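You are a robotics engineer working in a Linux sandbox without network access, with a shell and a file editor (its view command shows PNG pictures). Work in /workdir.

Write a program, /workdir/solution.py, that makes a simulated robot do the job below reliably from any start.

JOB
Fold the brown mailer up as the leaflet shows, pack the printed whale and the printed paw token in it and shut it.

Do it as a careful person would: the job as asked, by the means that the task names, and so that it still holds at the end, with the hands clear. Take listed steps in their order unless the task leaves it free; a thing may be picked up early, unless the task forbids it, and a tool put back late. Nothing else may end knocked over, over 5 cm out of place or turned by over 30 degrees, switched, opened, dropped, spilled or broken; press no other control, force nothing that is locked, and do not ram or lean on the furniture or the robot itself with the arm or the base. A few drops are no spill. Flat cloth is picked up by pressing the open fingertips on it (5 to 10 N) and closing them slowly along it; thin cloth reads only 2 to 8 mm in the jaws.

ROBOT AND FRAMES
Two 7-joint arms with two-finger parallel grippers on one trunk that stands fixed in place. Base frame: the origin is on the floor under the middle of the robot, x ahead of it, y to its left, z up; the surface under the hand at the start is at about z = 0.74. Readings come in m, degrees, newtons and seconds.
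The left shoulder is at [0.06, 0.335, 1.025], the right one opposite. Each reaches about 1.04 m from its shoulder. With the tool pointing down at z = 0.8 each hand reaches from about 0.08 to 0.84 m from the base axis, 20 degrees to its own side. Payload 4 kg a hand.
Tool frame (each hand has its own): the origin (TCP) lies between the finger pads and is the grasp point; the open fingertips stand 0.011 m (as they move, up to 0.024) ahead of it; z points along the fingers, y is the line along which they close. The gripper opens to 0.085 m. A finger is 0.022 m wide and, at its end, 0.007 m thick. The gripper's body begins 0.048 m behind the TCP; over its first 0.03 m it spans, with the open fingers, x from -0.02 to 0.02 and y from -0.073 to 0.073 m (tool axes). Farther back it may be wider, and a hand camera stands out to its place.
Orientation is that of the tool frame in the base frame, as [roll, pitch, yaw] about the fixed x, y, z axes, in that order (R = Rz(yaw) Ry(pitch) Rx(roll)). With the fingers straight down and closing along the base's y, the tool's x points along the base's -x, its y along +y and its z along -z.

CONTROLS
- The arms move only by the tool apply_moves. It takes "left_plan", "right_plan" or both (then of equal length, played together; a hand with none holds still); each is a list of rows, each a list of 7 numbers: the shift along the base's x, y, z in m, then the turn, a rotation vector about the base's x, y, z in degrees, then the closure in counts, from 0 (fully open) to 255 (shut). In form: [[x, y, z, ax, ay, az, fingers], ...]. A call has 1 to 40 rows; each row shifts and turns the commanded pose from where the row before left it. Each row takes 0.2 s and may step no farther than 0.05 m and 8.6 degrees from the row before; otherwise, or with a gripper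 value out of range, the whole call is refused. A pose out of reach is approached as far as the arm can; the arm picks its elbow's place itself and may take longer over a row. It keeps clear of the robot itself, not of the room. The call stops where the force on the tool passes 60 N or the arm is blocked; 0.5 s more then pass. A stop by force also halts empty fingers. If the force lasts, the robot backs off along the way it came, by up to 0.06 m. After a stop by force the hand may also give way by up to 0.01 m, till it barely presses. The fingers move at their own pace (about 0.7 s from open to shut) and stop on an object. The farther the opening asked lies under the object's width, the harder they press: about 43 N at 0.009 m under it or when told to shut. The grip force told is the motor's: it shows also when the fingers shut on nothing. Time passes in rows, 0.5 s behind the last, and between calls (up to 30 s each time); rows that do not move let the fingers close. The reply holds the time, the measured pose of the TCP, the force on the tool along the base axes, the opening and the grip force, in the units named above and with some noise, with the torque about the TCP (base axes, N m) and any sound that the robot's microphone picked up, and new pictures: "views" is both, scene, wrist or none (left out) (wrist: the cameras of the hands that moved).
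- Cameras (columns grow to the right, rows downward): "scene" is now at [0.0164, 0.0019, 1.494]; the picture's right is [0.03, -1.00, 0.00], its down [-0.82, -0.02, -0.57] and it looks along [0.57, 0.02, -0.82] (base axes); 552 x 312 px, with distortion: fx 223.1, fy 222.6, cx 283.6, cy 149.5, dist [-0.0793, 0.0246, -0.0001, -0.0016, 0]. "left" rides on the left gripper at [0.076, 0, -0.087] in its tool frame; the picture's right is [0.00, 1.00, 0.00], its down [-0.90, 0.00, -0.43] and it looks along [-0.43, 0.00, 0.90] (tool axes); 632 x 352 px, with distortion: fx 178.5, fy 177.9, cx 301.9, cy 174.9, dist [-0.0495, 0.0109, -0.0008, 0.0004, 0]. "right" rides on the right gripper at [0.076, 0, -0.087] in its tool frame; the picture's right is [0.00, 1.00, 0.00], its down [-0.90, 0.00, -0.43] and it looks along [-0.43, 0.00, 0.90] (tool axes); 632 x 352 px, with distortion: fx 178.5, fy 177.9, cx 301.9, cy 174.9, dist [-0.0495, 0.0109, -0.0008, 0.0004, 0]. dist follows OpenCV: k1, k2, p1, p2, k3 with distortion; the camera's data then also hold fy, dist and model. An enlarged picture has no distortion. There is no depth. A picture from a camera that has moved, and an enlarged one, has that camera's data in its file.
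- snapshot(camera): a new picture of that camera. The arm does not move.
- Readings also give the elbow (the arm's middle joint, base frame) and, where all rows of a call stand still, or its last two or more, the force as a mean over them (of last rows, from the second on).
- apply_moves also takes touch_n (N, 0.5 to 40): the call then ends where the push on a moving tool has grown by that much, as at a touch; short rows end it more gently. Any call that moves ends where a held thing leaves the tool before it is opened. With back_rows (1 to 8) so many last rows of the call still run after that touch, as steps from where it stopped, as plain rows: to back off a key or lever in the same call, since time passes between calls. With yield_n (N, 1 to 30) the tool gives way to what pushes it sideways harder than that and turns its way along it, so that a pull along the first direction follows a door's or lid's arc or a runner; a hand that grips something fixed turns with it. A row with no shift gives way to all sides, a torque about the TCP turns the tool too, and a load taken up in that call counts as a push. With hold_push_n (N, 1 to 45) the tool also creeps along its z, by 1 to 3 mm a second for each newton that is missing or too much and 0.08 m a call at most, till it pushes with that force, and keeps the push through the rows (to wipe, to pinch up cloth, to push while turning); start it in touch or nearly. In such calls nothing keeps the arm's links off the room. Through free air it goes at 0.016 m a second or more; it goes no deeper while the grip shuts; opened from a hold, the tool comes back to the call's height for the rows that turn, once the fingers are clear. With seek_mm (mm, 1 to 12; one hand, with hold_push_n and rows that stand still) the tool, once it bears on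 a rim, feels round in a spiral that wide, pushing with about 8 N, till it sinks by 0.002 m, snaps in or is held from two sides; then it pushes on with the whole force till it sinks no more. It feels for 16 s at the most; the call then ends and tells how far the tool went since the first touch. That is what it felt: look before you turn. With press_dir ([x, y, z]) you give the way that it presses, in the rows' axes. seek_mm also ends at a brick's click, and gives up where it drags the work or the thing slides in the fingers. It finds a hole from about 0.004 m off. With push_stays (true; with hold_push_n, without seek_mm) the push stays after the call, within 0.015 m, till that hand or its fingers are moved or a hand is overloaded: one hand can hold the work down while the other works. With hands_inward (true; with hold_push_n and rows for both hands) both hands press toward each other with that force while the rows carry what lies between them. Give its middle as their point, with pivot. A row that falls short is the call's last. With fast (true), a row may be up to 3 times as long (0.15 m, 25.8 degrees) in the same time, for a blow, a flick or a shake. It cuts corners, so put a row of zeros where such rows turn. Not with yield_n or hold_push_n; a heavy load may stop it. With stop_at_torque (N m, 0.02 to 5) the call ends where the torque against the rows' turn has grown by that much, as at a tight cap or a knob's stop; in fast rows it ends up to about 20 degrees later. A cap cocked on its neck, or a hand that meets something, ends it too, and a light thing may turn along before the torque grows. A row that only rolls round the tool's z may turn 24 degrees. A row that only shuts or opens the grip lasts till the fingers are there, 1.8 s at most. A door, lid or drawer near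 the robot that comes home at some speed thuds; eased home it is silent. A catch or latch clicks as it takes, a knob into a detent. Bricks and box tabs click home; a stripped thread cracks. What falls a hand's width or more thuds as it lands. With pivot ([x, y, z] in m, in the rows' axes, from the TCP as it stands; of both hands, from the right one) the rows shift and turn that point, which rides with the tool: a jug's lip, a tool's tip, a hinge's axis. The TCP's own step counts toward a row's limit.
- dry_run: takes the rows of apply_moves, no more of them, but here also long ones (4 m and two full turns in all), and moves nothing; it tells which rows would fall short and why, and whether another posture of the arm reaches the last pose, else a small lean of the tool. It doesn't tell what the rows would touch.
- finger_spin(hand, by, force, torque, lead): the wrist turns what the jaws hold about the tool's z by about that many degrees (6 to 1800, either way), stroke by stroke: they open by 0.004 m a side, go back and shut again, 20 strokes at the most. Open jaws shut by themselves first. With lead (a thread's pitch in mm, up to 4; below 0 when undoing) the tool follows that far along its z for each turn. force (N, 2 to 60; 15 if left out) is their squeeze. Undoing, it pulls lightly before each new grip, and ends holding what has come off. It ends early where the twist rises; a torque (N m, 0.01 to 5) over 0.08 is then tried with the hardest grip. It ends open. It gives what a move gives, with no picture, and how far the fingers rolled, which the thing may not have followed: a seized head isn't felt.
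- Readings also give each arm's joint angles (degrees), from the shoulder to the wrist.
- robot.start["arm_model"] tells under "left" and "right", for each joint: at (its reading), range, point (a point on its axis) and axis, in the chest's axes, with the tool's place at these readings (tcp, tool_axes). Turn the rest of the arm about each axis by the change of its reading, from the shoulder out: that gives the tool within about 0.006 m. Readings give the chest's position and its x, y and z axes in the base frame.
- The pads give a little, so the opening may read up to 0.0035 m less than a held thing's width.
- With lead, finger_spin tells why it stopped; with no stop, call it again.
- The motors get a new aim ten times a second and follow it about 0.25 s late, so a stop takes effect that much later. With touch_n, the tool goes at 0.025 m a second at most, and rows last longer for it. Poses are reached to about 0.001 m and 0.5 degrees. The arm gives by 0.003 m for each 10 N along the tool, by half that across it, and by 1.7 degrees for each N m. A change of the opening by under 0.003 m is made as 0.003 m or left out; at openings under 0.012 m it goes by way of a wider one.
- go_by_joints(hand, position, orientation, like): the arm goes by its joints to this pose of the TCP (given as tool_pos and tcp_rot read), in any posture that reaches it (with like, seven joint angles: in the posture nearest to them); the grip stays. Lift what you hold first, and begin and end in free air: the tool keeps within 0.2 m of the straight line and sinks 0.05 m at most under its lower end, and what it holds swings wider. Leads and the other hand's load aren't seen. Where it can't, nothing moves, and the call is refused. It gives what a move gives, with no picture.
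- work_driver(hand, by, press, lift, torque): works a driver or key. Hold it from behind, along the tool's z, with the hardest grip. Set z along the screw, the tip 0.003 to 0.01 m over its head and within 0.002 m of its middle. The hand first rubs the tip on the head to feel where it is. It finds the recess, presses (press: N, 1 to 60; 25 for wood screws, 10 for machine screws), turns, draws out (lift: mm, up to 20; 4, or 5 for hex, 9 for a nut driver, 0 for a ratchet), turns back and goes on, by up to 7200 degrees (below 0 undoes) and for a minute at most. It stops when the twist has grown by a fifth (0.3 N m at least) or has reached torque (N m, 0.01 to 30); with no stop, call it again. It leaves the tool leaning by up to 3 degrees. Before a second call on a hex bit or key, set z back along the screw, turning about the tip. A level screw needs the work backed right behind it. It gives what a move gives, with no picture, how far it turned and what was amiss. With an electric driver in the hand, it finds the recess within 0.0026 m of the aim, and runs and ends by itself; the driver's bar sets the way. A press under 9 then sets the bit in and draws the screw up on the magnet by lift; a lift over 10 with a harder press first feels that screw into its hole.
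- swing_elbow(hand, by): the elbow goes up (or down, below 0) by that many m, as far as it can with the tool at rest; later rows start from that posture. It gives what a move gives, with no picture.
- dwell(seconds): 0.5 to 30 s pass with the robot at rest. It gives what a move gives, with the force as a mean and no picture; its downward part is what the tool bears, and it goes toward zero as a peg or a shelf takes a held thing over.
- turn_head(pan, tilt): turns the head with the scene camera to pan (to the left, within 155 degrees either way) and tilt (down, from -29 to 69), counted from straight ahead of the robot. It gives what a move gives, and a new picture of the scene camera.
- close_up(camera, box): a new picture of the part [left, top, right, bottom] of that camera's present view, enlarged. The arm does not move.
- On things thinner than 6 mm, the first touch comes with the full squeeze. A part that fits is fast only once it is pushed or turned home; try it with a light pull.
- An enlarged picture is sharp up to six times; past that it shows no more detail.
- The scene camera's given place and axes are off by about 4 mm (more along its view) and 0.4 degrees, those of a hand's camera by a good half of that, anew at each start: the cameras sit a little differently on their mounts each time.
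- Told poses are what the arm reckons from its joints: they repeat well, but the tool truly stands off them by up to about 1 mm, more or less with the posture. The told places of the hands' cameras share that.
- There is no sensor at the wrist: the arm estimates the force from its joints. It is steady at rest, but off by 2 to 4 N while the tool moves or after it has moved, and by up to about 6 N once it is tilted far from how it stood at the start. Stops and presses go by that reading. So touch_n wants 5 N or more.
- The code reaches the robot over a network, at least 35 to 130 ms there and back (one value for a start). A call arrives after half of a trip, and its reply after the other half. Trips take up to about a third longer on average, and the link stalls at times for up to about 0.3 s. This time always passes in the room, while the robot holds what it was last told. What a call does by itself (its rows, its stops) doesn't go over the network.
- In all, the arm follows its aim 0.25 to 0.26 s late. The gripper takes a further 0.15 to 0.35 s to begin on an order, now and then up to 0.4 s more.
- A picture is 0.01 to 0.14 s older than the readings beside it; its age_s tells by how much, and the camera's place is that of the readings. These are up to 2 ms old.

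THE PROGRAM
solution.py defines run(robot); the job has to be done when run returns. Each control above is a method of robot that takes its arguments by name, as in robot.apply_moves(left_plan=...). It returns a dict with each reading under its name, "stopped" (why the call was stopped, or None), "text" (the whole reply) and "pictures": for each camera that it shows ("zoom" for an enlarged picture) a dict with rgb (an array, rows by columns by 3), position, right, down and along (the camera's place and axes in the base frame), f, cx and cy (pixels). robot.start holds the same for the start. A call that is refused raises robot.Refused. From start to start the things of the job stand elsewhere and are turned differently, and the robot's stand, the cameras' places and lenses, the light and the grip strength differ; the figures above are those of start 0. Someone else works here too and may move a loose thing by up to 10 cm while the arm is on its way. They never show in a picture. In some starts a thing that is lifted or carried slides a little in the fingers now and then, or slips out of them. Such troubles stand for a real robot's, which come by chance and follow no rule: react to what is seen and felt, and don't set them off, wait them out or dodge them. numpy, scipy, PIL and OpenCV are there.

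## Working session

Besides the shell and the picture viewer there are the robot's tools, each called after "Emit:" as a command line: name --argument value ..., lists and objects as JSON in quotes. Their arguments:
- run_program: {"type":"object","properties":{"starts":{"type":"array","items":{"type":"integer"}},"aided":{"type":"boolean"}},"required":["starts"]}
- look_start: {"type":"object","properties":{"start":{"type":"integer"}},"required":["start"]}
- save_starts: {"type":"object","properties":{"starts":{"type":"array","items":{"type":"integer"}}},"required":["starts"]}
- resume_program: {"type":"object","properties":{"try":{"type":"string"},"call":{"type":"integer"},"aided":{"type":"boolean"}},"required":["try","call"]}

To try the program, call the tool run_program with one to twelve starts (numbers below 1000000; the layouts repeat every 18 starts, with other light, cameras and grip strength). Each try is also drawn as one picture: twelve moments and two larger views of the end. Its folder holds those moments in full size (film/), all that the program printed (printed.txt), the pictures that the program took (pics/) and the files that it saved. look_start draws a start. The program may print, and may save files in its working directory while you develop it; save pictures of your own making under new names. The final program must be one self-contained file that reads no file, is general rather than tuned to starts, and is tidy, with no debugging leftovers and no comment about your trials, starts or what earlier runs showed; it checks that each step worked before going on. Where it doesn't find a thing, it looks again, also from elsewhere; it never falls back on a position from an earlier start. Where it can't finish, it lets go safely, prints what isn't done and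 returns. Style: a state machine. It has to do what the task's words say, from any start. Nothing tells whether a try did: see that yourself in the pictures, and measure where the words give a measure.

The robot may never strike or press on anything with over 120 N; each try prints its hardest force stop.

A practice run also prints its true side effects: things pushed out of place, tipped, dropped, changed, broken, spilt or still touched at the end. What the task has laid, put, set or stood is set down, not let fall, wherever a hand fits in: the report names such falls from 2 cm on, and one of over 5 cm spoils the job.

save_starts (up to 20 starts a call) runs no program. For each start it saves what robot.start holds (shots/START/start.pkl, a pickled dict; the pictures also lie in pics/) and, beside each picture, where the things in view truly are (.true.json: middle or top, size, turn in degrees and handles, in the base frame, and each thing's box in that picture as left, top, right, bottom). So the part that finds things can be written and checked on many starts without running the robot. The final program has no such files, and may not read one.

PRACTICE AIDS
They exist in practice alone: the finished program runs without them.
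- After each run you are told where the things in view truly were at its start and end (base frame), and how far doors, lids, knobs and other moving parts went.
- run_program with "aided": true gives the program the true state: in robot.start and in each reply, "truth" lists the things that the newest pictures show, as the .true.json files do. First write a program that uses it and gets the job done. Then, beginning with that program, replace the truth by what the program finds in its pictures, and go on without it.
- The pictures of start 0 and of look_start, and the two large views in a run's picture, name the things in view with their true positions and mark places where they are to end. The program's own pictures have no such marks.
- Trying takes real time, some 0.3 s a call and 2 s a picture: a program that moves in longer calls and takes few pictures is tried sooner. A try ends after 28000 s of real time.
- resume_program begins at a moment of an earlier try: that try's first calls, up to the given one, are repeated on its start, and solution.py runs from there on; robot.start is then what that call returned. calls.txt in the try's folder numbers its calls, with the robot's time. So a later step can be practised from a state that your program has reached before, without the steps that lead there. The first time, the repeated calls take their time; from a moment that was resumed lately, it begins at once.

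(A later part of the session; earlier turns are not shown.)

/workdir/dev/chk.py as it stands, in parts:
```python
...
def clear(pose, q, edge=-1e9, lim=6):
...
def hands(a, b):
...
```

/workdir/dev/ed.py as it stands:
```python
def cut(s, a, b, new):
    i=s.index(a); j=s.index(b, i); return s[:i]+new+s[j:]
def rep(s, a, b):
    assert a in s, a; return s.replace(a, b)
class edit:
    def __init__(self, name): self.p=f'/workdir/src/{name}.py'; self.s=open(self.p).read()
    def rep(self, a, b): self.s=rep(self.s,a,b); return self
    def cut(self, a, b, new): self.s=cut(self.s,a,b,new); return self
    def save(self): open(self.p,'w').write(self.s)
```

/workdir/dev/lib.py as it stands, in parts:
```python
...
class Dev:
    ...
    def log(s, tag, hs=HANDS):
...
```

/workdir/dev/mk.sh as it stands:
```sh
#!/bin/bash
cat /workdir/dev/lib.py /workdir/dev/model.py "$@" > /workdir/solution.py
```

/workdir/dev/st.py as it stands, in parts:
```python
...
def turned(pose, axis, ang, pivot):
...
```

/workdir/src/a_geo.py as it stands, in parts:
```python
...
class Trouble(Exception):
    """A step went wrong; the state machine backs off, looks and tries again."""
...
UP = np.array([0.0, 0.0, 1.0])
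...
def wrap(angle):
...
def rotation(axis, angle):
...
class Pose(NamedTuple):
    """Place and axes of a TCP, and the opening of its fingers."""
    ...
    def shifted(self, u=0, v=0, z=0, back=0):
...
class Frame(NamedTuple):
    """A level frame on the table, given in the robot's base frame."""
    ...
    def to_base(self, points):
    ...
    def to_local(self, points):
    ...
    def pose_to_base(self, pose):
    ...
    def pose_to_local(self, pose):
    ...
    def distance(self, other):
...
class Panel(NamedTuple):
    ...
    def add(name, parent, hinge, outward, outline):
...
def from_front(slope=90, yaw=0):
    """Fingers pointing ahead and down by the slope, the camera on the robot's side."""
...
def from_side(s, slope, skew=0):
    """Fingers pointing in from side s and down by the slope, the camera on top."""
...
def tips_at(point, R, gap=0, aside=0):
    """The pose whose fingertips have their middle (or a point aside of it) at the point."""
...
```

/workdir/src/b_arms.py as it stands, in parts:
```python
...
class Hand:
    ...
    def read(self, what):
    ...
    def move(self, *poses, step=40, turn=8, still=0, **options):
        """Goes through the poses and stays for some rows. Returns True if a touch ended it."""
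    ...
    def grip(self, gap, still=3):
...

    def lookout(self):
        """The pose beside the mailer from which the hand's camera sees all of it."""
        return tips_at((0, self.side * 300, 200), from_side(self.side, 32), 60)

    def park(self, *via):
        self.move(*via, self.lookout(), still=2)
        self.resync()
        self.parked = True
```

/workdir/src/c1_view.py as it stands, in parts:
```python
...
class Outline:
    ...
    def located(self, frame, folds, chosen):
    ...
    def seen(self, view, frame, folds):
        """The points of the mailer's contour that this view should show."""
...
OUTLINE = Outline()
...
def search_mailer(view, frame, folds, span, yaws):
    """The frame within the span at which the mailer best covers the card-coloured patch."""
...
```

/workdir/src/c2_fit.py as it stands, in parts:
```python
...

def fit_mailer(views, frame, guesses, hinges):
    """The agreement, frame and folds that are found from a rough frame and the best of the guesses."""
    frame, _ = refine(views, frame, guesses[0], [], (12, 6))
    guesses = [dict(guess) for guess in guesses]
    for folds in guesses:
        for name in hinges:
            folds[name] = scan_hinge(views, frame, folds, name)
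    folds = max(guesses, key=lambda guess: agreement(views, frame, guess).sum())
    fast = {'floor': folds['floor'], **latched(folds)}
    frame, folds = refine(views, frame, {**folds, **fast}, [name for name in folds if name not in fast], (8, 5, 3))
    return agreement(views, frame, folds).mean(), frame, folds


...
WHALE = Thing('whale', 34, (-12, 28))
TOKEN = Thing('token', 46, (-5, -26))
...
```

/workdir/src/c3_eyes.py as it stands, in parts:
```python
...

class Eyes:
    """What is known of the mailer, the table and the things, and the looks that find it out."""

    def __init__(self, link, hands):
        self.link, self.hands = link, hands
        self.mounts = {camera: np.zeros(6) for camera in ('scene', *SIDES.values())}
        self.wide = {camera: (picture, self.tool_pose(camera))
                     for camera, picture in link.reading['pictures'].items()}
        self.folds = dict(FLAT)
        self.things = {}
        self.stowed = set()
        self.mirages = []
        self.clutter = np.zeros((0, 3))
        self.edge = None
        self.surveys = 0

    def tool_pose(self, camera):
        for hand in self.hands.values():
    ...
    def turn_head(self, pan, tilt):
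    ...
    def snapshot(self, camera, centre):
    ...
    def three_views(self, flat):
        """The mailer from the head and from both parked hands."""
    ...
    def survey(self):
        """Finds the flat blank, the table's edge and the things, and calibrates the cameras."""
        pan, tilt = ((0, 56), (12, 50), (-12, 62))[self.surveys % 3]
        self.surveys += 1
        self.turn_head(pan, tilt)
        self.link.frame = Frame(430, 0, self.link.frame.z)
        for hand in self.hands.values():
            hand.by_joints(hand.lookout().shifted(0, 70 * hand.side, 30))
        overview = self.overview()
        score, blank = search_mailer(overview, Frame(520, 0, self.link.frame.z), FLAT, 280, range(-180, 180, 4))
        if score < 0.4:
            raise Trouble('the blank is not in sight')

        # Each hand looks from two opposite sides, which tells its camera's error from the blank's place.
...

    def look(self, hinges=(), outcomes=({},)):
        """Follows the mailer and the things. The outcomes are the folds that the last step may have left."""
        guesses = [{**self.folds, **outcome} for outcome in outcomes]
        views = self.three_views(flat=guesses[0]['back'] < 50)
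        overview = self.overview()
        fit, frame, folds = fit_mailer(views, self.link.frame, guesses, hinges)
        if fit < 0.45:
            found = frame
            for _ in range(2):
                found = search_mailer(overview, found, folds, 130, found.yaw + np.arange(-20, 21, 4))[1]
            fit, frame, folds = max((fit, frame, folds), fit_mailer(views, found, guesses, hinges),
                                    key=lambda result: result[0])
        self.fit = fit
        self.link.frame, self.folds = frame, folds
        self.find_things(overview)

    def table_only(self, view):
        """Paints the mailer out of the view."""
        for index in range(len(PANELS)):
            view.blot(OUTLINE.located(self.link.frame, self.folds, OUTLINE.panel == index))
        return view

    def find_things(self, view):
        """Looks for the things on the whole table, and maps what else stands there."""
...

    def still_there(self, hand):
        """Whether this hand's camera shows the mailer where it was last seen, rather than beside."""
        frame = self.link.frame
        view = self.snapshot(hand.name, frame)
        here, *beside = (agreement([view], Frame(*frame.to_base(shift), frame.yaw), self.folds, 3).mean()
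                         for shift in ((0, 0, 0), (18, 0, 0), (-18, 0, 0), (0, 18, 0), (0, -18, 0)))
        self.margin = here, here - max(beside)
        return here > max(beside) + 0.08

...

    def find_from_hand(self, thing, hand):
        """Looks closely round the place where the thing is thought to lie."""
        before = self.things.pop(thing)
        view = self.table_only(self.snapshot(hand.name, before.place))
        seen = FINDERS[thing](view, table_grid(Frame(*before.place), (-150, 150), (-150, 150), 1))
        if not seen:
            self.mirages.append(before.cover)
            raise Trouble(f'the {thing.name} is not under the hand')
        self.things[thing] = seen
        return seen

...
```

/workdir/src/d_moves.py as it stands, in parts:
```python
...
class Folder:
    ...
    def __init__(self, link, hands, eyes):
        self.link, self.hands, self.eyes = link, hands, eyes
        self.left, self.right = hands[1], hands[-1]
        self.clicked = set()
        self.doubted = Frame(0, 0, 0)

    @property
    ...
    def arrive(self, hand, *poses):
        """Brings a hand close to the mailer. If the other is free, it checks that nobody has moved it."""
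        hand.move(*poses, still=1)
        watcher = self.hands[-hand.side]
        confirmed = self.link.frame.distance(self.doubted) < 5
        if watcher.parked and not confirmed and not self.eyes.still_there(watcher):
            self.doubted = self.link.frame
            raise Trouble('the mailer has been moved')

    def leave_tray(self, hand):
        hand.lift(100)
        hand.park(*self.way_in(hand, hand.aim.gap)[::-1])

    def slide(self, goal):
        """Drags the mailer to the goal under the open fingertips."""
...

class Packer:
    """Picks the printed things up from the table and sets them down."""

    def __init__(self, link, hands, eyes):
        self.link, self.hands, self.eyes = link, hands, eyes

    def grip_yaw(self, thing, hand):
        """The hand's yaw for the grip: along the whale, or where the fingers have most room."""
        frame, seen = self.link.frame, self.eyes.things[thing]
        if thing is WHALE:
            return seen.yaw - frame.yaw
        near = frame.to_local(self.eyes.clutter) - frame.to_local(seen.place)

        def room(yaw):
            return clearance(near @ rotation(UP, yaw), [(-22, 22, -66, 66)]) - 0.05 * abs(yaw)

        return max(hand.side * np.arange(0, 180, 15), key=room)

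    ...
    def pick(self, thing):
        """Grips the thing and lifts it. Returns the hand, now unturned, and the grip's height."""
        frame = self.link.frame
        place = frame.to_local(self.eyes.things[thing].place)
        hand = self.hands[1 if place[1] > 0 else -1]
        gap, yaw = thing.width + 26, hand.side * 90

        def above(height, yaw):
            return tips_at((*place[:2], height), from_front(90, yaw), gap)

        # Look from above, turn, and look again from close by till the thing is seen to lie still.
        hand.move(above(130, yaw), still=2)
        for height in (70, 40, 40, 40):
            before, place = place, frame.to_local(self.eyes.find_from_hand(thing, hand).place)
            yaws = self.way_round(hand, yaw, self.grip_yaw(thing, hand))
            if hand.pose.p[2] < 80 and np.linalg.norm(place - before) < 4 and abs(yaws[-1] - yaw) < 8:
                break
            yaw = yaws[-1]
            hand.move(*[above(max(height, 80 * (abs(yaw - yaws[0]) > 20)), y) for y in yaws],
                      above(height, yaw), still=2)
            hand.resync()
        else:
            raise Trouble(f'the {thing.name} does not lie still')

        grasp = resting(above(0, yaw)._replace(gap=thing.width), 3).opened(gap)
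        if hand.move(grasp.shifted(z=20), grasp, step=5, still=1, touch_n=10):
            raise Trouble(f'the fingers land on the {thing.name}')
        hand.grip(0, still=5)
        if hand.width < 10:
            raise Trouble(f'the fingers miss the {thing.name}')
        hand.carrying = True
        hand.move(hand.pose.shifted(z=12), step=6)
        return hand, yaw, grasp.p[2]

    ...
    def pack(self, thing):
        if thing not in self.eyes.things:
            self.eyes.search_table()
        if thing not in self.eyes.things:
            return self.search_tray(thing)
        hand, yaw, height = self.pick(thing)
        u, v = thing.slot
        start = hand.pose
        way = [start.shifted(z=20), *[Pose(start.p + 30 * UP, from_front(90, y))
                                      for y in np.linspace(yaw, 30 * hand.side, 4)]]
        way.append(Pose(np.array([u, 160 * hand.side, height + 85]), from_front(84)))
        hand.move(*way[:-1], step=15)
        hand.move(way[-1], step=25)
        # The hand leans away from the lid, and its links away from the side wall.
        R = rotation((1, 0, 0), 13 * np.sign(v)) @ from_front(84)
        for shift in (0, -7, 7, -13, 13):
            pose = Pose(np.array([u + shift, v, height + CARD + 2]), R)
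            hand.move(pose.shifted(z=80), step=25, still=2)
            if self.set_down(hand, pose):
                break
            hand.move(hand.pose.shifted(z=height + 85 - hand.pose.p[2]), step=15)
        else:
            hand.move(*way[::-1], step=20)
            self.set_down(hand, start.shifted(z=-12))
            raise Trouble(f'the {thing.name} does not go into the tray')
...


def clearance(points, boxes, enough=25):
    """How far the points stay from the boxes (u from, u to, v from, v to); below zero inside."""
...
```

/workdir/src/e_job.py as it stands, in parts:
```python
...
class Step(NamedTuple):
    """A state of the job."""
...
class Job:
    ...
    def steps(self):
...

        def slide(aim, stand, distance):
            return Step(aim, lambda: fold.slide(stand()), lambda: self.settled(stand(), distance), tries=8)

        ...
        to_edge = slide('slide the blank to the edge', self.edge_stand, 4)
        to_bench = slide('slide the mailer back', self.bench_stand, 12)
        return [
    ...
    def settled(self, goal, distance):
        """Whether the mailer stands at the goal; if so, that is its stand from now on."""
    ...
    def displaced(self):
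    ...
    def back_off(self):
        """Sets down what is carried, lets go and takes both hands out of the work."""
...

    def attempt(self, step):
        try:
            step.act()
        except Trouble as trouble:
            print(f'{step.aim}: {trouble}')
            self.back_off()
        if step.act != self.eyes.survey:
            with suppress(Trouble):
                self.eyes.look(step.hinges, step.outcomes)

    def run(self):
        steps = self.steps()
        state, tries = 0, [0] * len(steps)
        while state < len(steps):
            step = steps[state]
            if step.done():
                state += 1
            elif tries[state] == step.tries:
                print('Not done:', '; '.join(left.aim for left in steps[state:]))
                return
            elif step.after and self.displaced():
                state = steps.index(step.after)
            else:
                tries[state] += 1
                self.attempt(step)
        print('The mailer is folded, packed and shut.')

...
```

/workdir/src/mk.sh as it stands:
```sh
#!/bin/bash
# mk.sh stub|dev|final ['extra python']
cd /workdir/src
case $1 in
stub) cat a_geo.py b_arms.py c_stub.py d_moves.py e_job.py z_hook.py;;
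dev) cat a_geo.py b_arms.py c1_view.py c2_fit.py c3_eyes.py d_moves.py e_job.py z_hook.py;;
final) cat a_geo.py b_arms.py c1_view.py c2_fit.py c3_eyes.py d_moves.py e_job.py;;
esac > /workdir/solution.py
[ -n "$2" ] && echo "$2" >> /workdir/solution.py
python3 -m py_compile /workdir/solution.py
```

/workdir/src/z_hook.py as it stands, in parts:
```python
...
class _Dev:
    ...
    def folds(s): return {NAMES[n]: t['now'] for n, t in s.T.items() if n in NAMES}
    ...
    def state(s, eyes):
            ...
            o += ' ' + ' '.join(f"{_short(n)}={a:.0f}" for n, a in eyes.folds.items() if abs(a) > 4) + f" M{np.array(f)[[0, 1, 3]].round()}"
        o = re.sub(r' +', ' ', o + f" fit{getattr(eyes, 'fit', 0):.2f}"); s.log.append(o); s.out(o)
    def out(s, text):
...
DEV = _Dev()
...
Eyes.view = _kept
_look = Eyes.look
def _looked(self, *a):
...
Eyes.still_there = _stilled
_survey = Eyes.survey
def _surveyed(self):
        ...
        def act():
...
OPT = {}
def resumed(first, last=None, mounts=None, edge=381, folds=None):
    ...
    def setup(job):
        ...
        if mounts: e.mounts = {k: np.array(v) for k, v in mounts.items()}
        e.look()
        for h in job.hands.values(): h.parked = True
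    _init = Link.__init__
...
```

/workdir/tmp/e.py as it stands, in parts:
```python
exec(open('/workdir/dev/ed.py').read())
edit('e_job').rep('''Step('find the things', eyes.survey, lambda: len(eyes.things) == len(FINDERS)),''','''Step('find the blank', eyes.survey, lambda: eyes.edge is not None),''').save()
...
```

```bash
cd /workdir; sed -i "/if any('reach' in l or 'limit' in l for l in extra): print/d" src/z_hook.py; for s in 25 26 45; do echo "--- $s"; grep -v "out of reach" runs/062_start$s/printed.txt | cut -c1-150 | uniq -c | head -16; python3 dev/sum.py 062_start$s | grep -v "^   !" | cut -c1-170 | head -26; done
```

```text
--- 25
      1 inject first
      1 shoved before slide
      1 slide the blank to the edge: the mailer has been moved
      1 pack the whale: the whale does not lie still
      1 pack the whale: the thing slipped out of the left hand
      2 pack the whale: the whale does not go into the tray
      1 pack the whale: the left hand cannot reach its pose
      3 crease the tuck flap: the right hand cannot reach its pose
      1 Not done: crease the tuck flap; fold the left wing in; fold the right wing in; shut the lid
      1 real 1343s
===== 062_start25
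17 find blank: M491,-26,19 err [-0.6 -2.2 -0.1] f00
28 slide blank to the: M491,-26,19 err [-0.9 -2.4 -0.1] f95
40 slide blank to the: M383,-35,-3 f91
52 slide blank to the: M383,-37,1 err [ 0.6 -1.5 0.2] f92
72 lift lid: BA=28 M381,-38,0 err [ 0. -1.5 0.2] f95
89 raise front wall: FR=84 M382,-38,0 f93
112 raise back wall: BA=89 LBE=-14 RBE=-14 M382,-37,0 err [-0.8 -1.8 0.2] f87
124 slide mailer back: BA=82 M476,21,-3 f89
136 slide mailer back: M467,19,1 err [-0.3 -1.6 -0.6] f88
157 fold left ears in: FR=75 BA=77 LFE=96 LBE=94 M467,19,1 f86
178 fold right ears in: LFE=92 RFE=95 RBE=92 M468,19,1 err [-0.3 -1.9 -0.4] f81
194 square back wall: BA=89 M468,19,0 err [-0.1 -1.9 0.5] f83
226 roll left wall ove: FR=90 LFE=89 LBE=89 LO=90 LT=94 LI=85 M468,18,0 err [-0.1 -2. 0.6] f87
259 roll right wall ov: RFE=89 RBE=89 RO=90 RT=94 RI=85 M468,19,1 err [-0.4 -2.2 -0.2] f90
277 pack whale: M468,19,1 err [-0.3 -2.1 -0.2] w[134. 308. 8.]y108t0 p[ 59. -320. 8.]y-55t0 f90
299 pack whale: M358,65,-61 err [-47.6 -28.2 84. ] TU+5 w[ 8. 188. 8.]y19t0 p[404. -24. 8.]y-55t0 fit-0.65
336 pack whale: M374,38,-67 err [-64.7 6. 90.6] TU+5 w[-42. 184. 8.]y21t0 p[373. 14. 8.]y-55t0 fit-0.51
373 pack whale: M385,22,-74 err [-72.6 19.9 93.8] BA-4 RW-4 TU+8 w[-83. 172. 8.]y27t0 p[350. 54. 8.]y-55t0 fit-0.49
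410 pack whale: M398,6,-74 err [-23.6 -40.3 110.8] BA-5 TU+7 w[ 268. 70. -723.]y81t90 p[331. 45. 8.]y-55t0 fit-0.58
431 pack token: M380,54,258 err [ -33. -50.3 -203.2] RW-4 w[ 247. 215. -723.]y81t90 p[109. 33. 8.]y-61t0 fit-0.43
443 crease tuck flap: M380,54,258 err [ -0.7 -1.1 -179.8] RW-4 TU+11 f22
453 crease tuck flap: M380,54,258 err [ -0.8 -1. -179.9] LW+6 BA+5 RW-4 TU-10 f19
463 crease tuck flap: M380,54,258 err [ -0.6 -1. -179.9] LW+7 BA+4 RW-4 TU+12 f18
--- 26
      1 inject edge
      1 shoved before lift_lid
      1 lift the lid: the mailer has been moved
      1 shoved before fold_ears
      1 fold the left ears in: the mailer has been moved
      1 dropped token
      1 pack the token: the thing slipped out of the right hand
      1 pack the token: the token is not under the hand
      4 pack the token: the left hand cannot reach its pose
      1 Not done: pack the token; crease the tuck flap; fold the left wing in; fold the right wing in; shut the lid
      1 real 1262s
===== 062_start26
17 find blank: M484,7,-26 f00
28 slide blank to the: M389,7,-2 f92
40 slide blank to the: M383,5,1 f90
58 lift lid: M455,48,3 f93
70 slide blank to the: M381,46,0 f91
90 lift lid: BA=28 M380,45,-1 f91
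107 raise front wall: FR=81 M381,45,-1 f84
130 raise back wall: BA=88 LBE=-14 RBE=-14 M381,46,0 f80
142 slide mailer back: BA=80 M475,-38,4 f84
154 slide mailer back: M469,-40,-1 f89
173 fold left ears in: M515,-97,1 f85
185 slide mailer back: M464,-54,-2 f91
206 fold left ears in: FR=71 LFE=93 LBE=92 M465,-53,-2 f86
227 fold right ears in: RFE=93 RBE=92 M465,-53,-2 LFE+4 f83
243 square back wall: BA=89 M465,-53,-2 f83
275 roll left wall ove: FR=90 LBE=89 LO=90 LT=94 LI=85 M464,-55,-2 f86
307 roll right wall ov: RFE=89 RBE=89 RO=90 RT=94 RI=85 M463,-56,-2 f90
328 pack whale: M463,-56,-2 w[ 5. 34. 11.]y1t0 p[ 122. -261. 8.]y-79t0 f90
351 pack token: M422,96,-23 w[ 2. 33. 11.]y-17t0 token!294 p[ 86. -128. 8.]y-85t0 f87
360 pack token: M422,96,-23 w[ 2. 33. 11.]y-17t0 token!999 p[ 86. -128. 8.]y-85t0 f90
375 pack token: M422,96,-23 w[ 2. 33. 11.]y-17t0 token!999 p[ 86. -128. 8.]y-85t0 f88
390 pack token: M422,96,-23 w[ 2. 33. 11.]y-17t0 token!999 p[ 86. -128. 8.]y-85t0 f88
405 pack token: M422,96,-23 w[ 2. 33. 11.]y-17t0 token!999 p[ 86. -128. 8.]y-85t0 f88
420 pack token: M422,96,-23 w[ 2. 33. 11.]y-17t0 token!999 p[ 86. -128. 8.]y-85t0 f88
--- 45
      1 inject front
      1 shoved before raise_front
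      1 raise the front wall: the mailer has been moved
      1 dropped token
      1 pack the token: the thing slipped out of the right hand
      1 pack the token: the right hand cannot reach its pose
      2 crease the tuck flap: the mailer has been moved
      1 crease the tuck flap: the right hand cannot reach its pose
      1 fold the left wing in: the left hand cannot reach its pose
      1 fold the left wing in: the right hand cannot reach its pose
      1 fold the right wing in: the left hand cannot reach its pose
      2 shut the lid: the left hand cannot reach its pose
      1 The mailer is folded, packed and shut.
      1 real 1371s
===== 062_start45
17 find blank: M476,-149,24 f00
29 slide blank to the: M380,-38,3 f95
49 lift lid: BA=28 M379,-40,1 f95
68 raise front wall: BA=25 M444,-70,1 f94
80 slide blank to the: M384,-26,1 f94
97 raise front wall: FR=84 M(389,-25,762,0,t25) err [-5.8 -1.2 0.5] BA+6 FR-5 f86
120 raise back wall: BA=88 LBE=-13 RBE=-13 M383,-25,1 f88
132 slide mailer back: BA=82 M474,-28,0 LW-5 TU+5 RW-5 f67
153 fold left ears in: FR=73 BA=77 LFE=93 LBE=93 M475,-28,1 LW-10 TU+8 RW-9 f59
174 fold right ears in: RFE=92 RBE=94 M475,-28,1 LW-9 TU+7 RW-9 f56
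190 square back wall: BA=89 M475,-28,1 LW-5 TU+12 RW-5 f54
222 roll left wall ove: FR=90 LBE=89 LO=90 LT=94 LI=85 M475,-30,1 TU+14 f53
255 roll right wall ov: RFE=89 RBE=89 RO=90 RT=94 RI=85 M476,-30,1 TU+16 f67
276 pack whale: M476,-30,1 TU+9 w[ 5. 35. 11.]y8t0 p[ 27. -369. 8.]y-86t0 f78
299 pack token: M476,-30,1 w[ 5. 35. 11.]y8t0 p[ 15. -126. 8.]y-83t0 f90
320 pack token: M432,110,-24 err [ -1.7 -45.6 70.6] w[-1. 34. 11.]y-17t0 p[ 108. -140. 8.]y-85t0 fit-0.46
346 pack token: M370,149,-60 err [-126. -69.9 117.9] w[-3. 33. 11.]y-53t0 p[134. 15. 8.]y-92t0 fit-0.46
377 pack token: M365,159,-78 err [-135.1 -42.7 129.7] LW-5 TU+4 whale!9 w[-5. 32. 11.]y-70t0 p[ 23. -88. -732.]y92t0 fit-0.50
388 crease tuck flap: M346,192,263 err [ -93.5 -28.6 -222.1] TU+35 whale!15 fit-0.48
399 crease tuck flap: M342,221,267 err [ -20.9 -57.8 -206.2] LW-5 TU+22 whale!42 fit-0.55
413 crease tuck flap: M342,221,267 err [ -22.1 -58.2 -206.2] TU+64 whale!42 fit-0.50
427 fold left wing in: M342,221,267 err [ -25. -56.4 -207.6] LW+81 TU+65 RW-5 whale!42 fit-0.41
440 fold left wing in: M342,221,267 err [ 16.8 -1.7 -180.2] LW+114 TU+61 RW-5 whale!42 fit-0.11
453 fold right wing in: M342,221,267 err [ 19. -1.5 -179.7] LW+116 TU+60 RW+117 whale!42 fit-0.17
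465 shut lid: M342,221,267 err [ 14.7 -1.6 -179.8] LW+117 TU+67 RW+117 whale!42 f18
```

```bash
cd /workdir; python3 dev/lg.py 062_start25 'pack the whale' XX J | sed -E 's/ t[0-9]+ / /' | cut -c1-190 | head -34; echo; python3 dev/lg.py 062_start26 'pack the token' XX J | sed -E 's/ t[0-9]+ / /' | cut -c1-190 | sed -n 6,22p; echo;  python3 dev/lg.py 062_start45 'pack the token' XX J | sed -E 's/ t[0-9]+ / /' | cut -c1-190 | sed -n 19,36p
```

```text
== pack the whale
#260 pick:1331 L[87 265 149] F[-0 -0 0] w60.1 J[-15 38 -34 90 24 59 64] > M(468,19,741,1,t0)
#262 pick:1338 L[86 267 89] F[-1 -1 1] w60.1 J[-11 42 -26 94 22 50 46] > M(468,19,741,1,t0)
#264 pick:1338 L[85 267 59] F[-1 -1 2] w60.1 J[-10 44 -24 96 24 45 45] > M(468,19,741,1,t0)
#266 pick:1338 L[142 286 58] F[-0 -1 1] w60.1 J[-14 51 -31 83 30 54 74] > M(468,19,741,1,t0)
#268 pick:1338 L[140 296 59] F[0 -1 0] w60.1 J[-12 49 -24 84 23 52 53] > M(468,19,741,1,t0)
#269 lift:337 L[139 296 130] F[0 -2 2] w60.1 J[-14 44 -28 80 22 61 54] > M(468,19,741,1,t0)
#270 lift:337 L[139 296 270] F[-0 -2 -0] w60.1 J[-13 37 -30 66 18 81 59] > M(468,19,741,1,t0)
#271 back_off:1531 L[-1 316 270] F[-0 -1 -1] w60.1 J[-25 18 -33 95 10 69 62] > M(468,19,741,1,t0)
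#272 by_joints:357 L[-0 316 211] F[-1 -1 1] w60.1 J[-71 66 -74 97 5 65 96] > M(468,19,741,1,t0)
#273 park:366 L[-0 316 209] F[-1 -1 2] w60.1 J[-71 66 -74 97 5 65 96] > M(468,19,741,1,t0)
#277 pack the whale: M(468,19,741,1,t0) | err [-0.3 -2.1 -0.2] RI+5 RT-4 LI+5 LT-4 w[134 308 8]y108t0 p[59 -320 8]y-55t0 fit0.90
== pack the whale
#278 pick:1331 L[140 294 149] F[-1 -2 -0] w60.1 J[-21 47 -44 78 33 68 63] > M(468,19,741,1,t0)
#280 pick:1338 L[140 296 89] F[0 -2 1] w60.1 J[-19 50 -38 82 33 59 46] > M(468,19,741,1,t0)
#282 pick:1338 L[139 296 58] F[0 -2 1] w60.1 J[-18 52 -36 84 34 55 45] > M(468,19,741,1,t0)
#284 pick:1345 L[139 296 26] F[-1 -1 2] w60.1 J[-17 55 -34 85 36 52 43] > M(468,19,741,1,t0)
#285 grip:333 L[139 296 27] F[-1 -1 2] w33.7 J[-17 55 -34 85 36 52 43] > M(468,19,741,1,t0)
#286 pick:1351 L[138 296 38] F[-1 -2 0] w33.7 J[-17 54 -34 84 35 53 44] > M(468,19,741,1,t0)
#287 pick:1725 L[139 296 124] F[-1 -1 0] w33.7 J[-18 47 -38 80 30 63 47] > M(468,19,741,1,t0)
#288 pick:1726 L[25 60 123] F[0 -2 1] w3.3 J[0 48 -56 94 50 62 88] || row 12 (left hand): the held thing left the tool; the commanded pose is now the measured one > M(358,66,742,-61,t0)
#289 wait:252 > M(358,65,742,-61,t0)
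#290 grip:333 L[25 60 123] F[0 -2 0] w14.9 J[0 48 -56 94 50 62 88] > M(359,65,743,-61,t2)
#291 lift:337 L[19 59 193] F[-0 -1 0] w14.9 J[-1 42 -60 90 44 70 92] > M(358,65,741,-61,t0)
#292 lift:337 L[19 59 270] F[-1 -2 1] w14.9 J[-2 38 -63 81 39 80 98] > M(358,65,741,-61,t0)
#293 back_off:1531 L[-1 316 269] F[-0 -2 1] w14.9 J[-52 31 -79 100 35 72 125] > M(358,65,741,-61,t0)
#294 by_joints:357 L[-0 316 210] F[-2 -0 1] w14.9 J[-71 66 -74 97 4 65 96] > M(358,65,741,-61,t0)
#295 park:366 L[-0 316 210] F[-1 -0 2] w60.1 J[-71 66 -74 97 4 65 96] > M(358,65,741,-61,t0)
#299 pack the whale: M(358,65,741,-61,t0) | err [-47.6 -28.2 84 ] RI+5 RT-4 LI+5 LT-4 TU+5 w[8 188 8]y19t0 p[404 -24 8]y-55t0 fit-0.65
== pack the whale
#300 pick:1331 L[228 17 149] F[-2 -2 1] w60.1 J[2 38 -33 90 23 59 25] > M(358,65,741,-61,t0)
#302 pick:1338 L[226 19 88] F[-1 -2 2] w60.1 J[-8 51 -53 94 46 59 100] > M(358,65,741,-61,t0)
#304 pick:1338 L[227 19 59] F[-0 -1 -1] w60.1 J[-7 54 -51 95 49 56 99] > M(358,65,741,-61,t0)
#306 pick:1345 L[227 20 27] F[0 -0 1] w60.1 J[-6 56 -49 96 52 53 97] > M(358,65,741,-61,t0)

#336 grip:333 R[124 -261 25] F[-0 1 1] w45.5 J[-26 59 -49 90 52 56 138] > M(463,-56,741,-2,t0)
#337 pick:1351 R[124 -261 36] F[1 0 -1] w45.5 J[-26 58 -50 90 50 57 139] > M(463,-56,741,-2,t0)
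#338 pick:1725 R[124 -262 122] F[0 1 -1] w45.5 J[-28 51 -55 86 44 66 144] > M(463,-56,741,-2,t0)
#339 pick:1726 R[-15 1 122] F[2 -0 -0] w45.5 J[6 43 -52 100 46 56 102] > M(424,90,741,-23,t0)
#340 grip:333 R[-15 0 122] F[1 -1 0] w70.4 J[6 43 -52 100 46 56 102] || heard: thud > M(422,96,741,-23,t0)
#341 grip:333 R[-15 0 122] F[2 -0 0] w0.0 J[6 43 -52 100 46 56 102] > M(422,96,741,-23,t0)
#342 wait:252 > M(422,96,741,-23,t0)
#343 lift:337 R[-21 0 191] F[0 0 0] w0.0 J[3 38 -58 95 40 64 107] > M(422,96,741,-23,t0)
#344 lift:337 R[-20 1 270] F[1 2 -0] w0.0 J[1 33 -61 87 34 75 112] > M(422,96,741,-23,t0)
#345 back_off:1531 R[-0 -316 270] F[0 -0 0] w0.0 J[-60 27 -77 101 30 68 154] > M(422,96,741,-23,t0)
#346 by_joints:357 R[-0 -316 209] F[1 0 1] w0.0 J[-75 66 -73 95 5 69 98] > M(422,96,741,-23,t0)
#347 park:366 R[0 -316 210] F[1 -0 1] w59.6 J[-75 66 -73 95 4 69 98] > M(422,96,741,-23,t0)
#351 pack the token: M(422,96,741,-23,t0) | err [-0.2 -0.4 -0.4] RI+5 LI+5 w[2 33 11]y-17t0 token!294 p[86 -128 8]y-85t0 fit0.87
== pack the token
#352 pick:1331 R[308 -320 146] F[0 -0 1] w71.5 J[-21 42 -38 84 28 62 44] > M(422,96,741,-23,t0)
#354 lift:337 R[308 -321 216] F[2 0 1] w71.5 J[-22 38 -41 78 25 72 47] > M(422,96,741,-23,t0)
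#355 lift:337 R[308 -321 271] F[2 0 -1] w71.5 J[-21 36 -41 72 23 81 49] > M(422,96,741,-23,t0)

== pack the token
#300 pick:1331 R[15 -125 147] F[-0 0 1] w72.4 J[0 36 -35 95 24 57 48] > M(476,-29,741,1,t0)
#302 pick:1338 R[13 -128 86] F[-1 0 -2] w72.4 J[-11 50 -55 99 48 57 119] > M(448,-17,741,-14,t0)
#304 pick:1338 R[15 -126 56] F[-0 1 -1] w72.4 J[-9 52 -52 100 50 54 117] > M(448,-17,741,-15,t0)
#306 pick:1345 R[15 -126 24] F[-1 1 1] w72.4 J[-8 55 -49 101 54 50 115] > M(446,-17,741,-16,t0)
#307 grip:333 R[15 -126 25] F[-1 1 1] w45.6 J[-8 55 -49 101 54 50 115] > M(446,-17,741,-16,t0)
#308 pick:1351 R[15 -126 36] F[-0 1 0] w45.6 J[-8 54 -50 101 52 52 115] > M(446,-17,741,-16,t0)
#309 pack:1387 R[15 -126 66] F[0 2 -0] w45.6 J[-6 48 -46 100 44 52 92] > M(446,-17,741,-16,t0)
#310 pack:1388 R[-4 -161 110] F[1 1 1] w45.6 J[-16 42 -56 109 50 50 116] > M(446,-17,741,-16,t0)
#311 pack:1393 R[-6 -26 109] F[2 1 0] w45.6 J[16 49 -47 89 50 70 103] > M(436,104,741,-20,t0)
#312 set_down:1357 R[-4 -27 36] F[1 1 1] w45.6 J[17 56 -44 92 56 64 98] > M(433,110,741,-23,t0)
#313 set_down:1358 R[-4 -26 29] F[-1 1 5] w45.6 J[17 56 -43 92 57 63 97] > M(432,110,741,-24,t0)
#314 grip:333 R[-4 -27 29] F[0 2 1] w54.3 J[17 56 -43 92 57 63 97] > M(432,110,741,-24,t0)
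#315 lift:337 R[-5 -26 128] F[-1 1 0] w54.3 J[15 48 -48 88 49 73 105] > M(432,110,741,-24,t0)
#316 park:366 R[1 -315 210] F[-2 -1 -2] w60.4 J[-66 62 -65 90 -3 70 105] > M(432,110,741,-24,t0)
#320 pack the token: M(432,110,741,-24,t0) | err [-1.7 -45.6 70.6] LI+4 RI+5 w[-1 34 11]y-17t0 p[108 -140 8]y-85t0 fit-0.46
== pack the token
#321 pick:1331 R[-63 -119 146] F[0 1 -1] w72.4 J[7 42 -45 90 32 62 77] > M(432,110,741,-24,t0)
```

```bash
cd /workdir; python3 dev/show.py 062_start45 222 | cut -c1-420; python3 dev/lg.py 062_start45 'slide the mailer' BA,LI,TU | tail -3 | cut -c1-170
```

```text
[475.3 -30.7 739.4   0.6] {'front': 90, 'back': 89, 'lid': 3, 'tuck': 15, 'left front ear': 90, 'left back ear': 90, 'left outer': 90, 'left top': 90, 'left inner': 90, 'left wing': -4, 'right front ear': 92, 'right back ear': 94, 'right wing': -4} {'name': 'brown mailer', 'centre': [0.475, -0.03, 0.741], 'size': [0.166, 0.098, 0.003], 'yaw': -89.0, 'tilt': 0, 'foot_top_z': [0.74, 0.743]}
#127 t285 lift:337 L[9 0 108] F[2 -1 0] w85.1 > BA=82 M(474,-28,741,0,t0)
#128 t290 park:366 L[0 317 209] F[-2 0 2] w60.4 > M(474,-28,741,0,t0)
#132 t290 slide the mailer back: BA=82 M(474,-28,741,0,t0) | err [0 -1 0.5] LW-5 LI+5 TU+5 RW-5 fit0.67
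```

View /workdir/tmp/a.png

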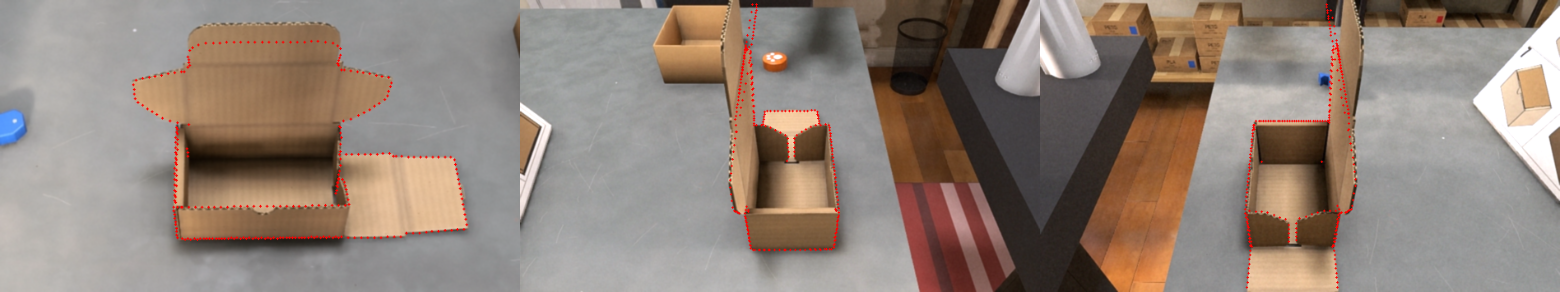

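```bash
cd /workdir; mkdir -p tmp/src_062 && cp src/* tmp/src_062/; python3 - <<'EOF'
exec(open('dev/ed.py').read())
edit('b_arms').cut('''    def lookout(self):''','''    def park(self''','''    def lookout(self):
        """The pose beside the mailer from which the hand's camera sees all of it."""
        frame = self.link.frame
        level = Frame(np.clip(frame.x, 380, 560), np.clip(frame.y, -130, 130), frame.z)
        pose = tips_at((0, self.side * 300, 200), from_side(self.side, 32), 60)
        return frame.pose_to_local(level.pose_to_base(pose))

''').save()

edit('c3_eyes').rep('''class Eyes:''','''HEAD_POSES = ((0, 56), (13, 52), (-13, 60))


class Eyes:''').rep('''        self.surveys = 0
''','''        self.surveys = 0
        self.doubted = Frame(0, 0, 0)
''').rep('''        pan, tilt = ((0, 56), (12, 50), (-12, 62))[self.surveys % 3]
        self.surveys += 1
        self.turn_head(pan, tilt)
''','''        self.turn_head(*HEAD_POSES[self.surveys % 3])
        self.surveys += 1
''').cut('''    def look(self, hinges''','''    def table_only''','''    def look(self, hinges, outcomes):
        """Fits the mailer to new views, starting from the folds that the last step may have left."""
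        straight = {name: 0 for name in ('lid', 'tuck', 'left wing', 'right wing') if abs(self.folds[name]) < 20}
        guesses = [{**self.folds, **straight, **outcome} for outcome in outcomes]
        views = self.three_views(flat=guesses[0]['back'] < 50)
        overview = self.overview()
        best = fit_mailer(views, self.link.frame, guesses, hinges)
        for span, turn in ((130, 20), (250, 180)):
            if best.agreement < 0.45:
                found = self.link.frame
                for _ in range(2):
                    found = search_mailer(overview, found, best.folds, span, found.yaw + np.arange(-turn, turn, 4))[1]
                best = max(best, fit_mailer(views, found, guesses, hinges), key=lambda fit: fit.agreement)
        self.link.frame = best.frame._replace(yaw=wrap(best.frame.yaw))
        if best.agreement < 0.3:
            raise Trouble('the mailer cannot be made out')
        self.folds = best.folds
        self.find_things(overview)

    def follow(self, hinges, outcomes):
        """Looks till the mailer is made out, if need be from elsewhere and with more hinges in doubt."""
        for head in HEAD_POSES[1:] + HEAD_POSES[:1] + (None,):
            with suppress(Trouble):
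                self.look(hinges, outcomes)
                return True
            hinges = list(dict.fromkeys([*hinges, 'back', 'lid']))
            if head:
                self.turn_head(*head)
                for hand in self.hands.values():
                    with suppress(Trouble):
                        hand.park()
        return False

''').cut('''    def still_there''','''    def find_from_hand''','''    def confirm(self, watcher):
        """Checks that a parked hand's camera shows the mailer where it was last seen, rather than beside."""
        frame = self.link.frame
        if not watcher.parked or frame.distance(self.doubted) < 5:
            return
        view = self.snapshot(watcher.name, frame)
        here, *beside = (agreement([view], Frame(*frame.to_base(shift), frame.yaw), self.folds, 3).mean()
                         for shift in ((0, 0, 0), (18, 0, 0), (-18, 0, 0), (0, 18, 0), (0, -18, 0)))
        if here < max(beside) + 0.08:
            self.doubted = frame
            raise Trouble('the mailer has been moved')

    def search_table(self):
        """Looks for the things again with the hands out of the way and the head turned."""
        self.mirages.clear()
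        for hand in self.hands.values():
            with suppress(Trouble):
                hand.move(hand.lookout().shifted(-30, 110 * hand.side, 45), still=2)
        for head in HEAD_POSES[::-1]:
            self.turn_head(*head)
            self.find_things(self.overview())
        for hand in self.hands.values():
            hand.park()

''').save()

edit('c2_fit').rep('''def fit_mailer(views, frame, guesses, hinges):
    """The agreement, frame and folds that are found from a rough frame and the best of the guesses."""''','''class Fit(NamedTuple):
    agreement: float
    frame: Frame
    folds: dict


def fit_mailer(views, frame, guesses, hinges):
    """The mailer's state as it is found from a rough frame and the best of the guessed folds."""''').rep("    return agreement(views, frame, folds).mean(), frame, folds","    return Fit(agreement(views, frame, folds).mean(), frame, folds)").save()

edit('d_moves').rep('''        self.doubted = Frame(0, 0, 0)
''','').cut('''        watcher = self.hands[-hand.side]''','''    def leave_tray''','''        self.eyes.confirm(self.hands[-hand.side])

''').cut('''        near = frame.to_local(self.eyes.clutter)''','''        return max(hand.side * np.arange''','''        low = frame.to_local(self.eyes.clutter) - frame.to_local(seen.place)
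        tall = frame.to_local(OUTLINE.located(frame, self.eyes.folds, OUTLINE.cut)) - frame.to_local(seen.place)

        def room(yaw):
            turn = rotation(UP, yaw)
            return min(clearance(low @ turn, FINGER_ROOM), clearance(tall @ turn, HAND_ROOM)) - 0.05 * abs(yaw)

''').rep('''class Packer:''','''FINGER_ROOM = [(-22, 22, -66, 66)]
HAND_ROOM = [(-22, 22, -75, 75), (-105, 45, -45, 45)]


class Packer:''').rep("for height in (70, 40, 40, 40):","for height in (70, 40, 40, 40, 40, 40):").rep('''            raise Trouble(f'the fingers land on the {thing.name}')
''','''            raise Trouble(f'the fingers land on the {thing.name}')
        self.eyes.confirm(self.hands[-hand.side])
''').rep('''        """Grips the thing and lifts it. Returns the hand, now unturned, and the grip's height."""''','''        """Grips the thing and lifts it. Returns the hand, its yaw and the grip's height."""''').cut('''        way = [start.shifted(z=20), *[Pose''','''        hand.move(*way[:-1], step=15)''','''        clear = start.shifted(0, hand.side * max(0, 235 - abs(start.p[1])), 30)
        way = [start.shifted(z=20),
               *[clear._replace(R=from_front(90, y)) for y in np.linspace(yaw, 30 * hand.side, 4)],
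               Pose(np.array([u, 185 * hand.side, height + 85]), from_front(84))]
''').rep("*[clear._replace(R=from_front(90, y)) for y in","*[Pose(clear.p, from_front(90, y)) for y in").save()

edit('e_job').rep('''            return Step(aim, lambda: fold.slide(stand()), lambda: self.settled(stand(), distance), tries=8)''','''            return Step(aim, lambda: fold.slide(stand()), lambda: self.settled(stand(), distance), hinges, tries=8)''').rep("def slide(aim, stand, distance):","def slide(aim, stand, distance, hinges=()):").rep("self.bench_stand, 12)","self.bench_stand, 12, ['back'])").cut('''    def attempt(self, step):''','''        print('The mailer is folded''','''    def attempt(self, step):
        """Does the step and looks at what came of it. Returns False if the mailer is lost from sight."""
        try:
            step.act()
        except Trouble as trouble:
            print(f'{step.aim}: {trouble}')
            self.back_off()
        return step.act == self.eyes.survey or self.eyes.follow(step.hinges, step.outcomes)

    def run(self):
        steps = self.steps()
        state, tries, in_sight = 0, [0] * len(steps), True
        while state < len(steps):
            step = steps[state]
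            if in_sight and step.done():
                state += 1
            elif not in_sight or tries[state] == step.tries:
                print('Not done:', '; '.join(left.aim for left in steps[state:]))
                return
            elif step.after and self.displaced():
                state = steps.index(step.after)
            else:
                tries[state] += 1
                in_sight = self.attempt(step)
''').save()

edit('z_hook').cut("_look = Eyes.look","_survey = Eyes.survey",'''_fit = fit_mailer
def fit_mailer(*a):
    r = _fit(*a); DEV.fit = max(DEV.fit, r.agreement); return r
DEV.fit = 0
_look = Eyes.look
def _looked(self, *a):
    n = len(DEV.pics); DEV.fit = -1
    try: _look(self, *a)
    finally: DEV.pics[n]['creases'] = a; DEV.state(self)
Eyes.look = _looked
_agr = agreement
_confirm = Eyes.confirm
def _confirmed(self, hand):
    global agreement
    got = []
    def agreement(*a): got.append(_agr(*a)); return got[-1]
    try: _confirm(self, hand)
    finally:
        agreement = _agr
        if got: DEV.log.append(f'still {DEV.step} {hand.name} {got[0].mean():.2f} {got[0].mean() - max(g.mean() for g in got[1:]):.2f}')
Eyes.confirm = _confirmed
''').rep("getattr(eyes, 'fit', 0)","DEV.fit").rep("        e.look()\n","        e.look((), ({},))\n").save()
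EOF
cat > tmp/inject.py <<'EOF'
OPT.update(truth=0, tries=6, print=0)
def _setup(job):
    c = DEV.T['brown mailer']['centre']; key = round(c[0] * 1000), round(c[1] * 1000)
    kind = KINDS[min(KINDS, key=lambda k: np.hypot(k[0] - key[0], k[1] - key[1]))]; print('inject', kind)
    fold, link, done = job.folder, job.link, set()
    def once(tag):
        new = tag not in done; done.add(tag); return new
    def shove(name, du, dv, dyaw=0):
        old = getattr(fold, name)
        def new(*a):
            if once(name):
                f = link.frame; link.frame = Frame(f.x - du, f.y - dv, f.z, f.yaw - dyaw); print('belief shifted before', name)
            return old(*a)
        setattr(fold, name, new)
    def drop(thing, u, v, z):
        old = job.packer.pick
        def pick(t):
            r = old(t)
            if t is thing and once(thing):
                hand, yaw, h = r; s = hand.side; p = hand.pose.p + 30 * UP
                hand.move(*[Pose(p, from_front(90, y)) for y in np.linspace(yaw, 30 * s, 4)], Pose(np.array([-12, 200 * s, h + 85]), from_front(84)), step=15)
                hand.move(Pose(np.array([-12, v, h + 85]), from_front(84)), Pose(np.array([u, v, h + z]), from_front(84)), step=25, still=1)
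                hand.carrying = False; hand.grip(hand.width + 12); hand.move(hand.pose.shifted(z=85 - z), step=15); hand.carrying = True; print('dropped', t.name); hand.grip(0, still=6)
            return r
        job.packer.pick = pick
    if kind == 'a': drop(WHALE, -12, 20, 40); drop(TOKEN, 40, -175, 15)
    if kind == 'b': drop(WHALE, 20, 180, 15); drop(TOKEN, -12, -22, 40)
    if kind == 'c': drop(WHALE, -20, 135, 15); drop(TOKEN, -12, -130, 15); shove('shut', 30, 40, 50)
OPT['setup'] = _setup
KINDS = {(491,-26): 'a', (484,7): 'b', (476,-149): 'c'}
EOF
src/mk.sh dev "$(cat tmp/inject.py)"
```

```text
(no output)
```

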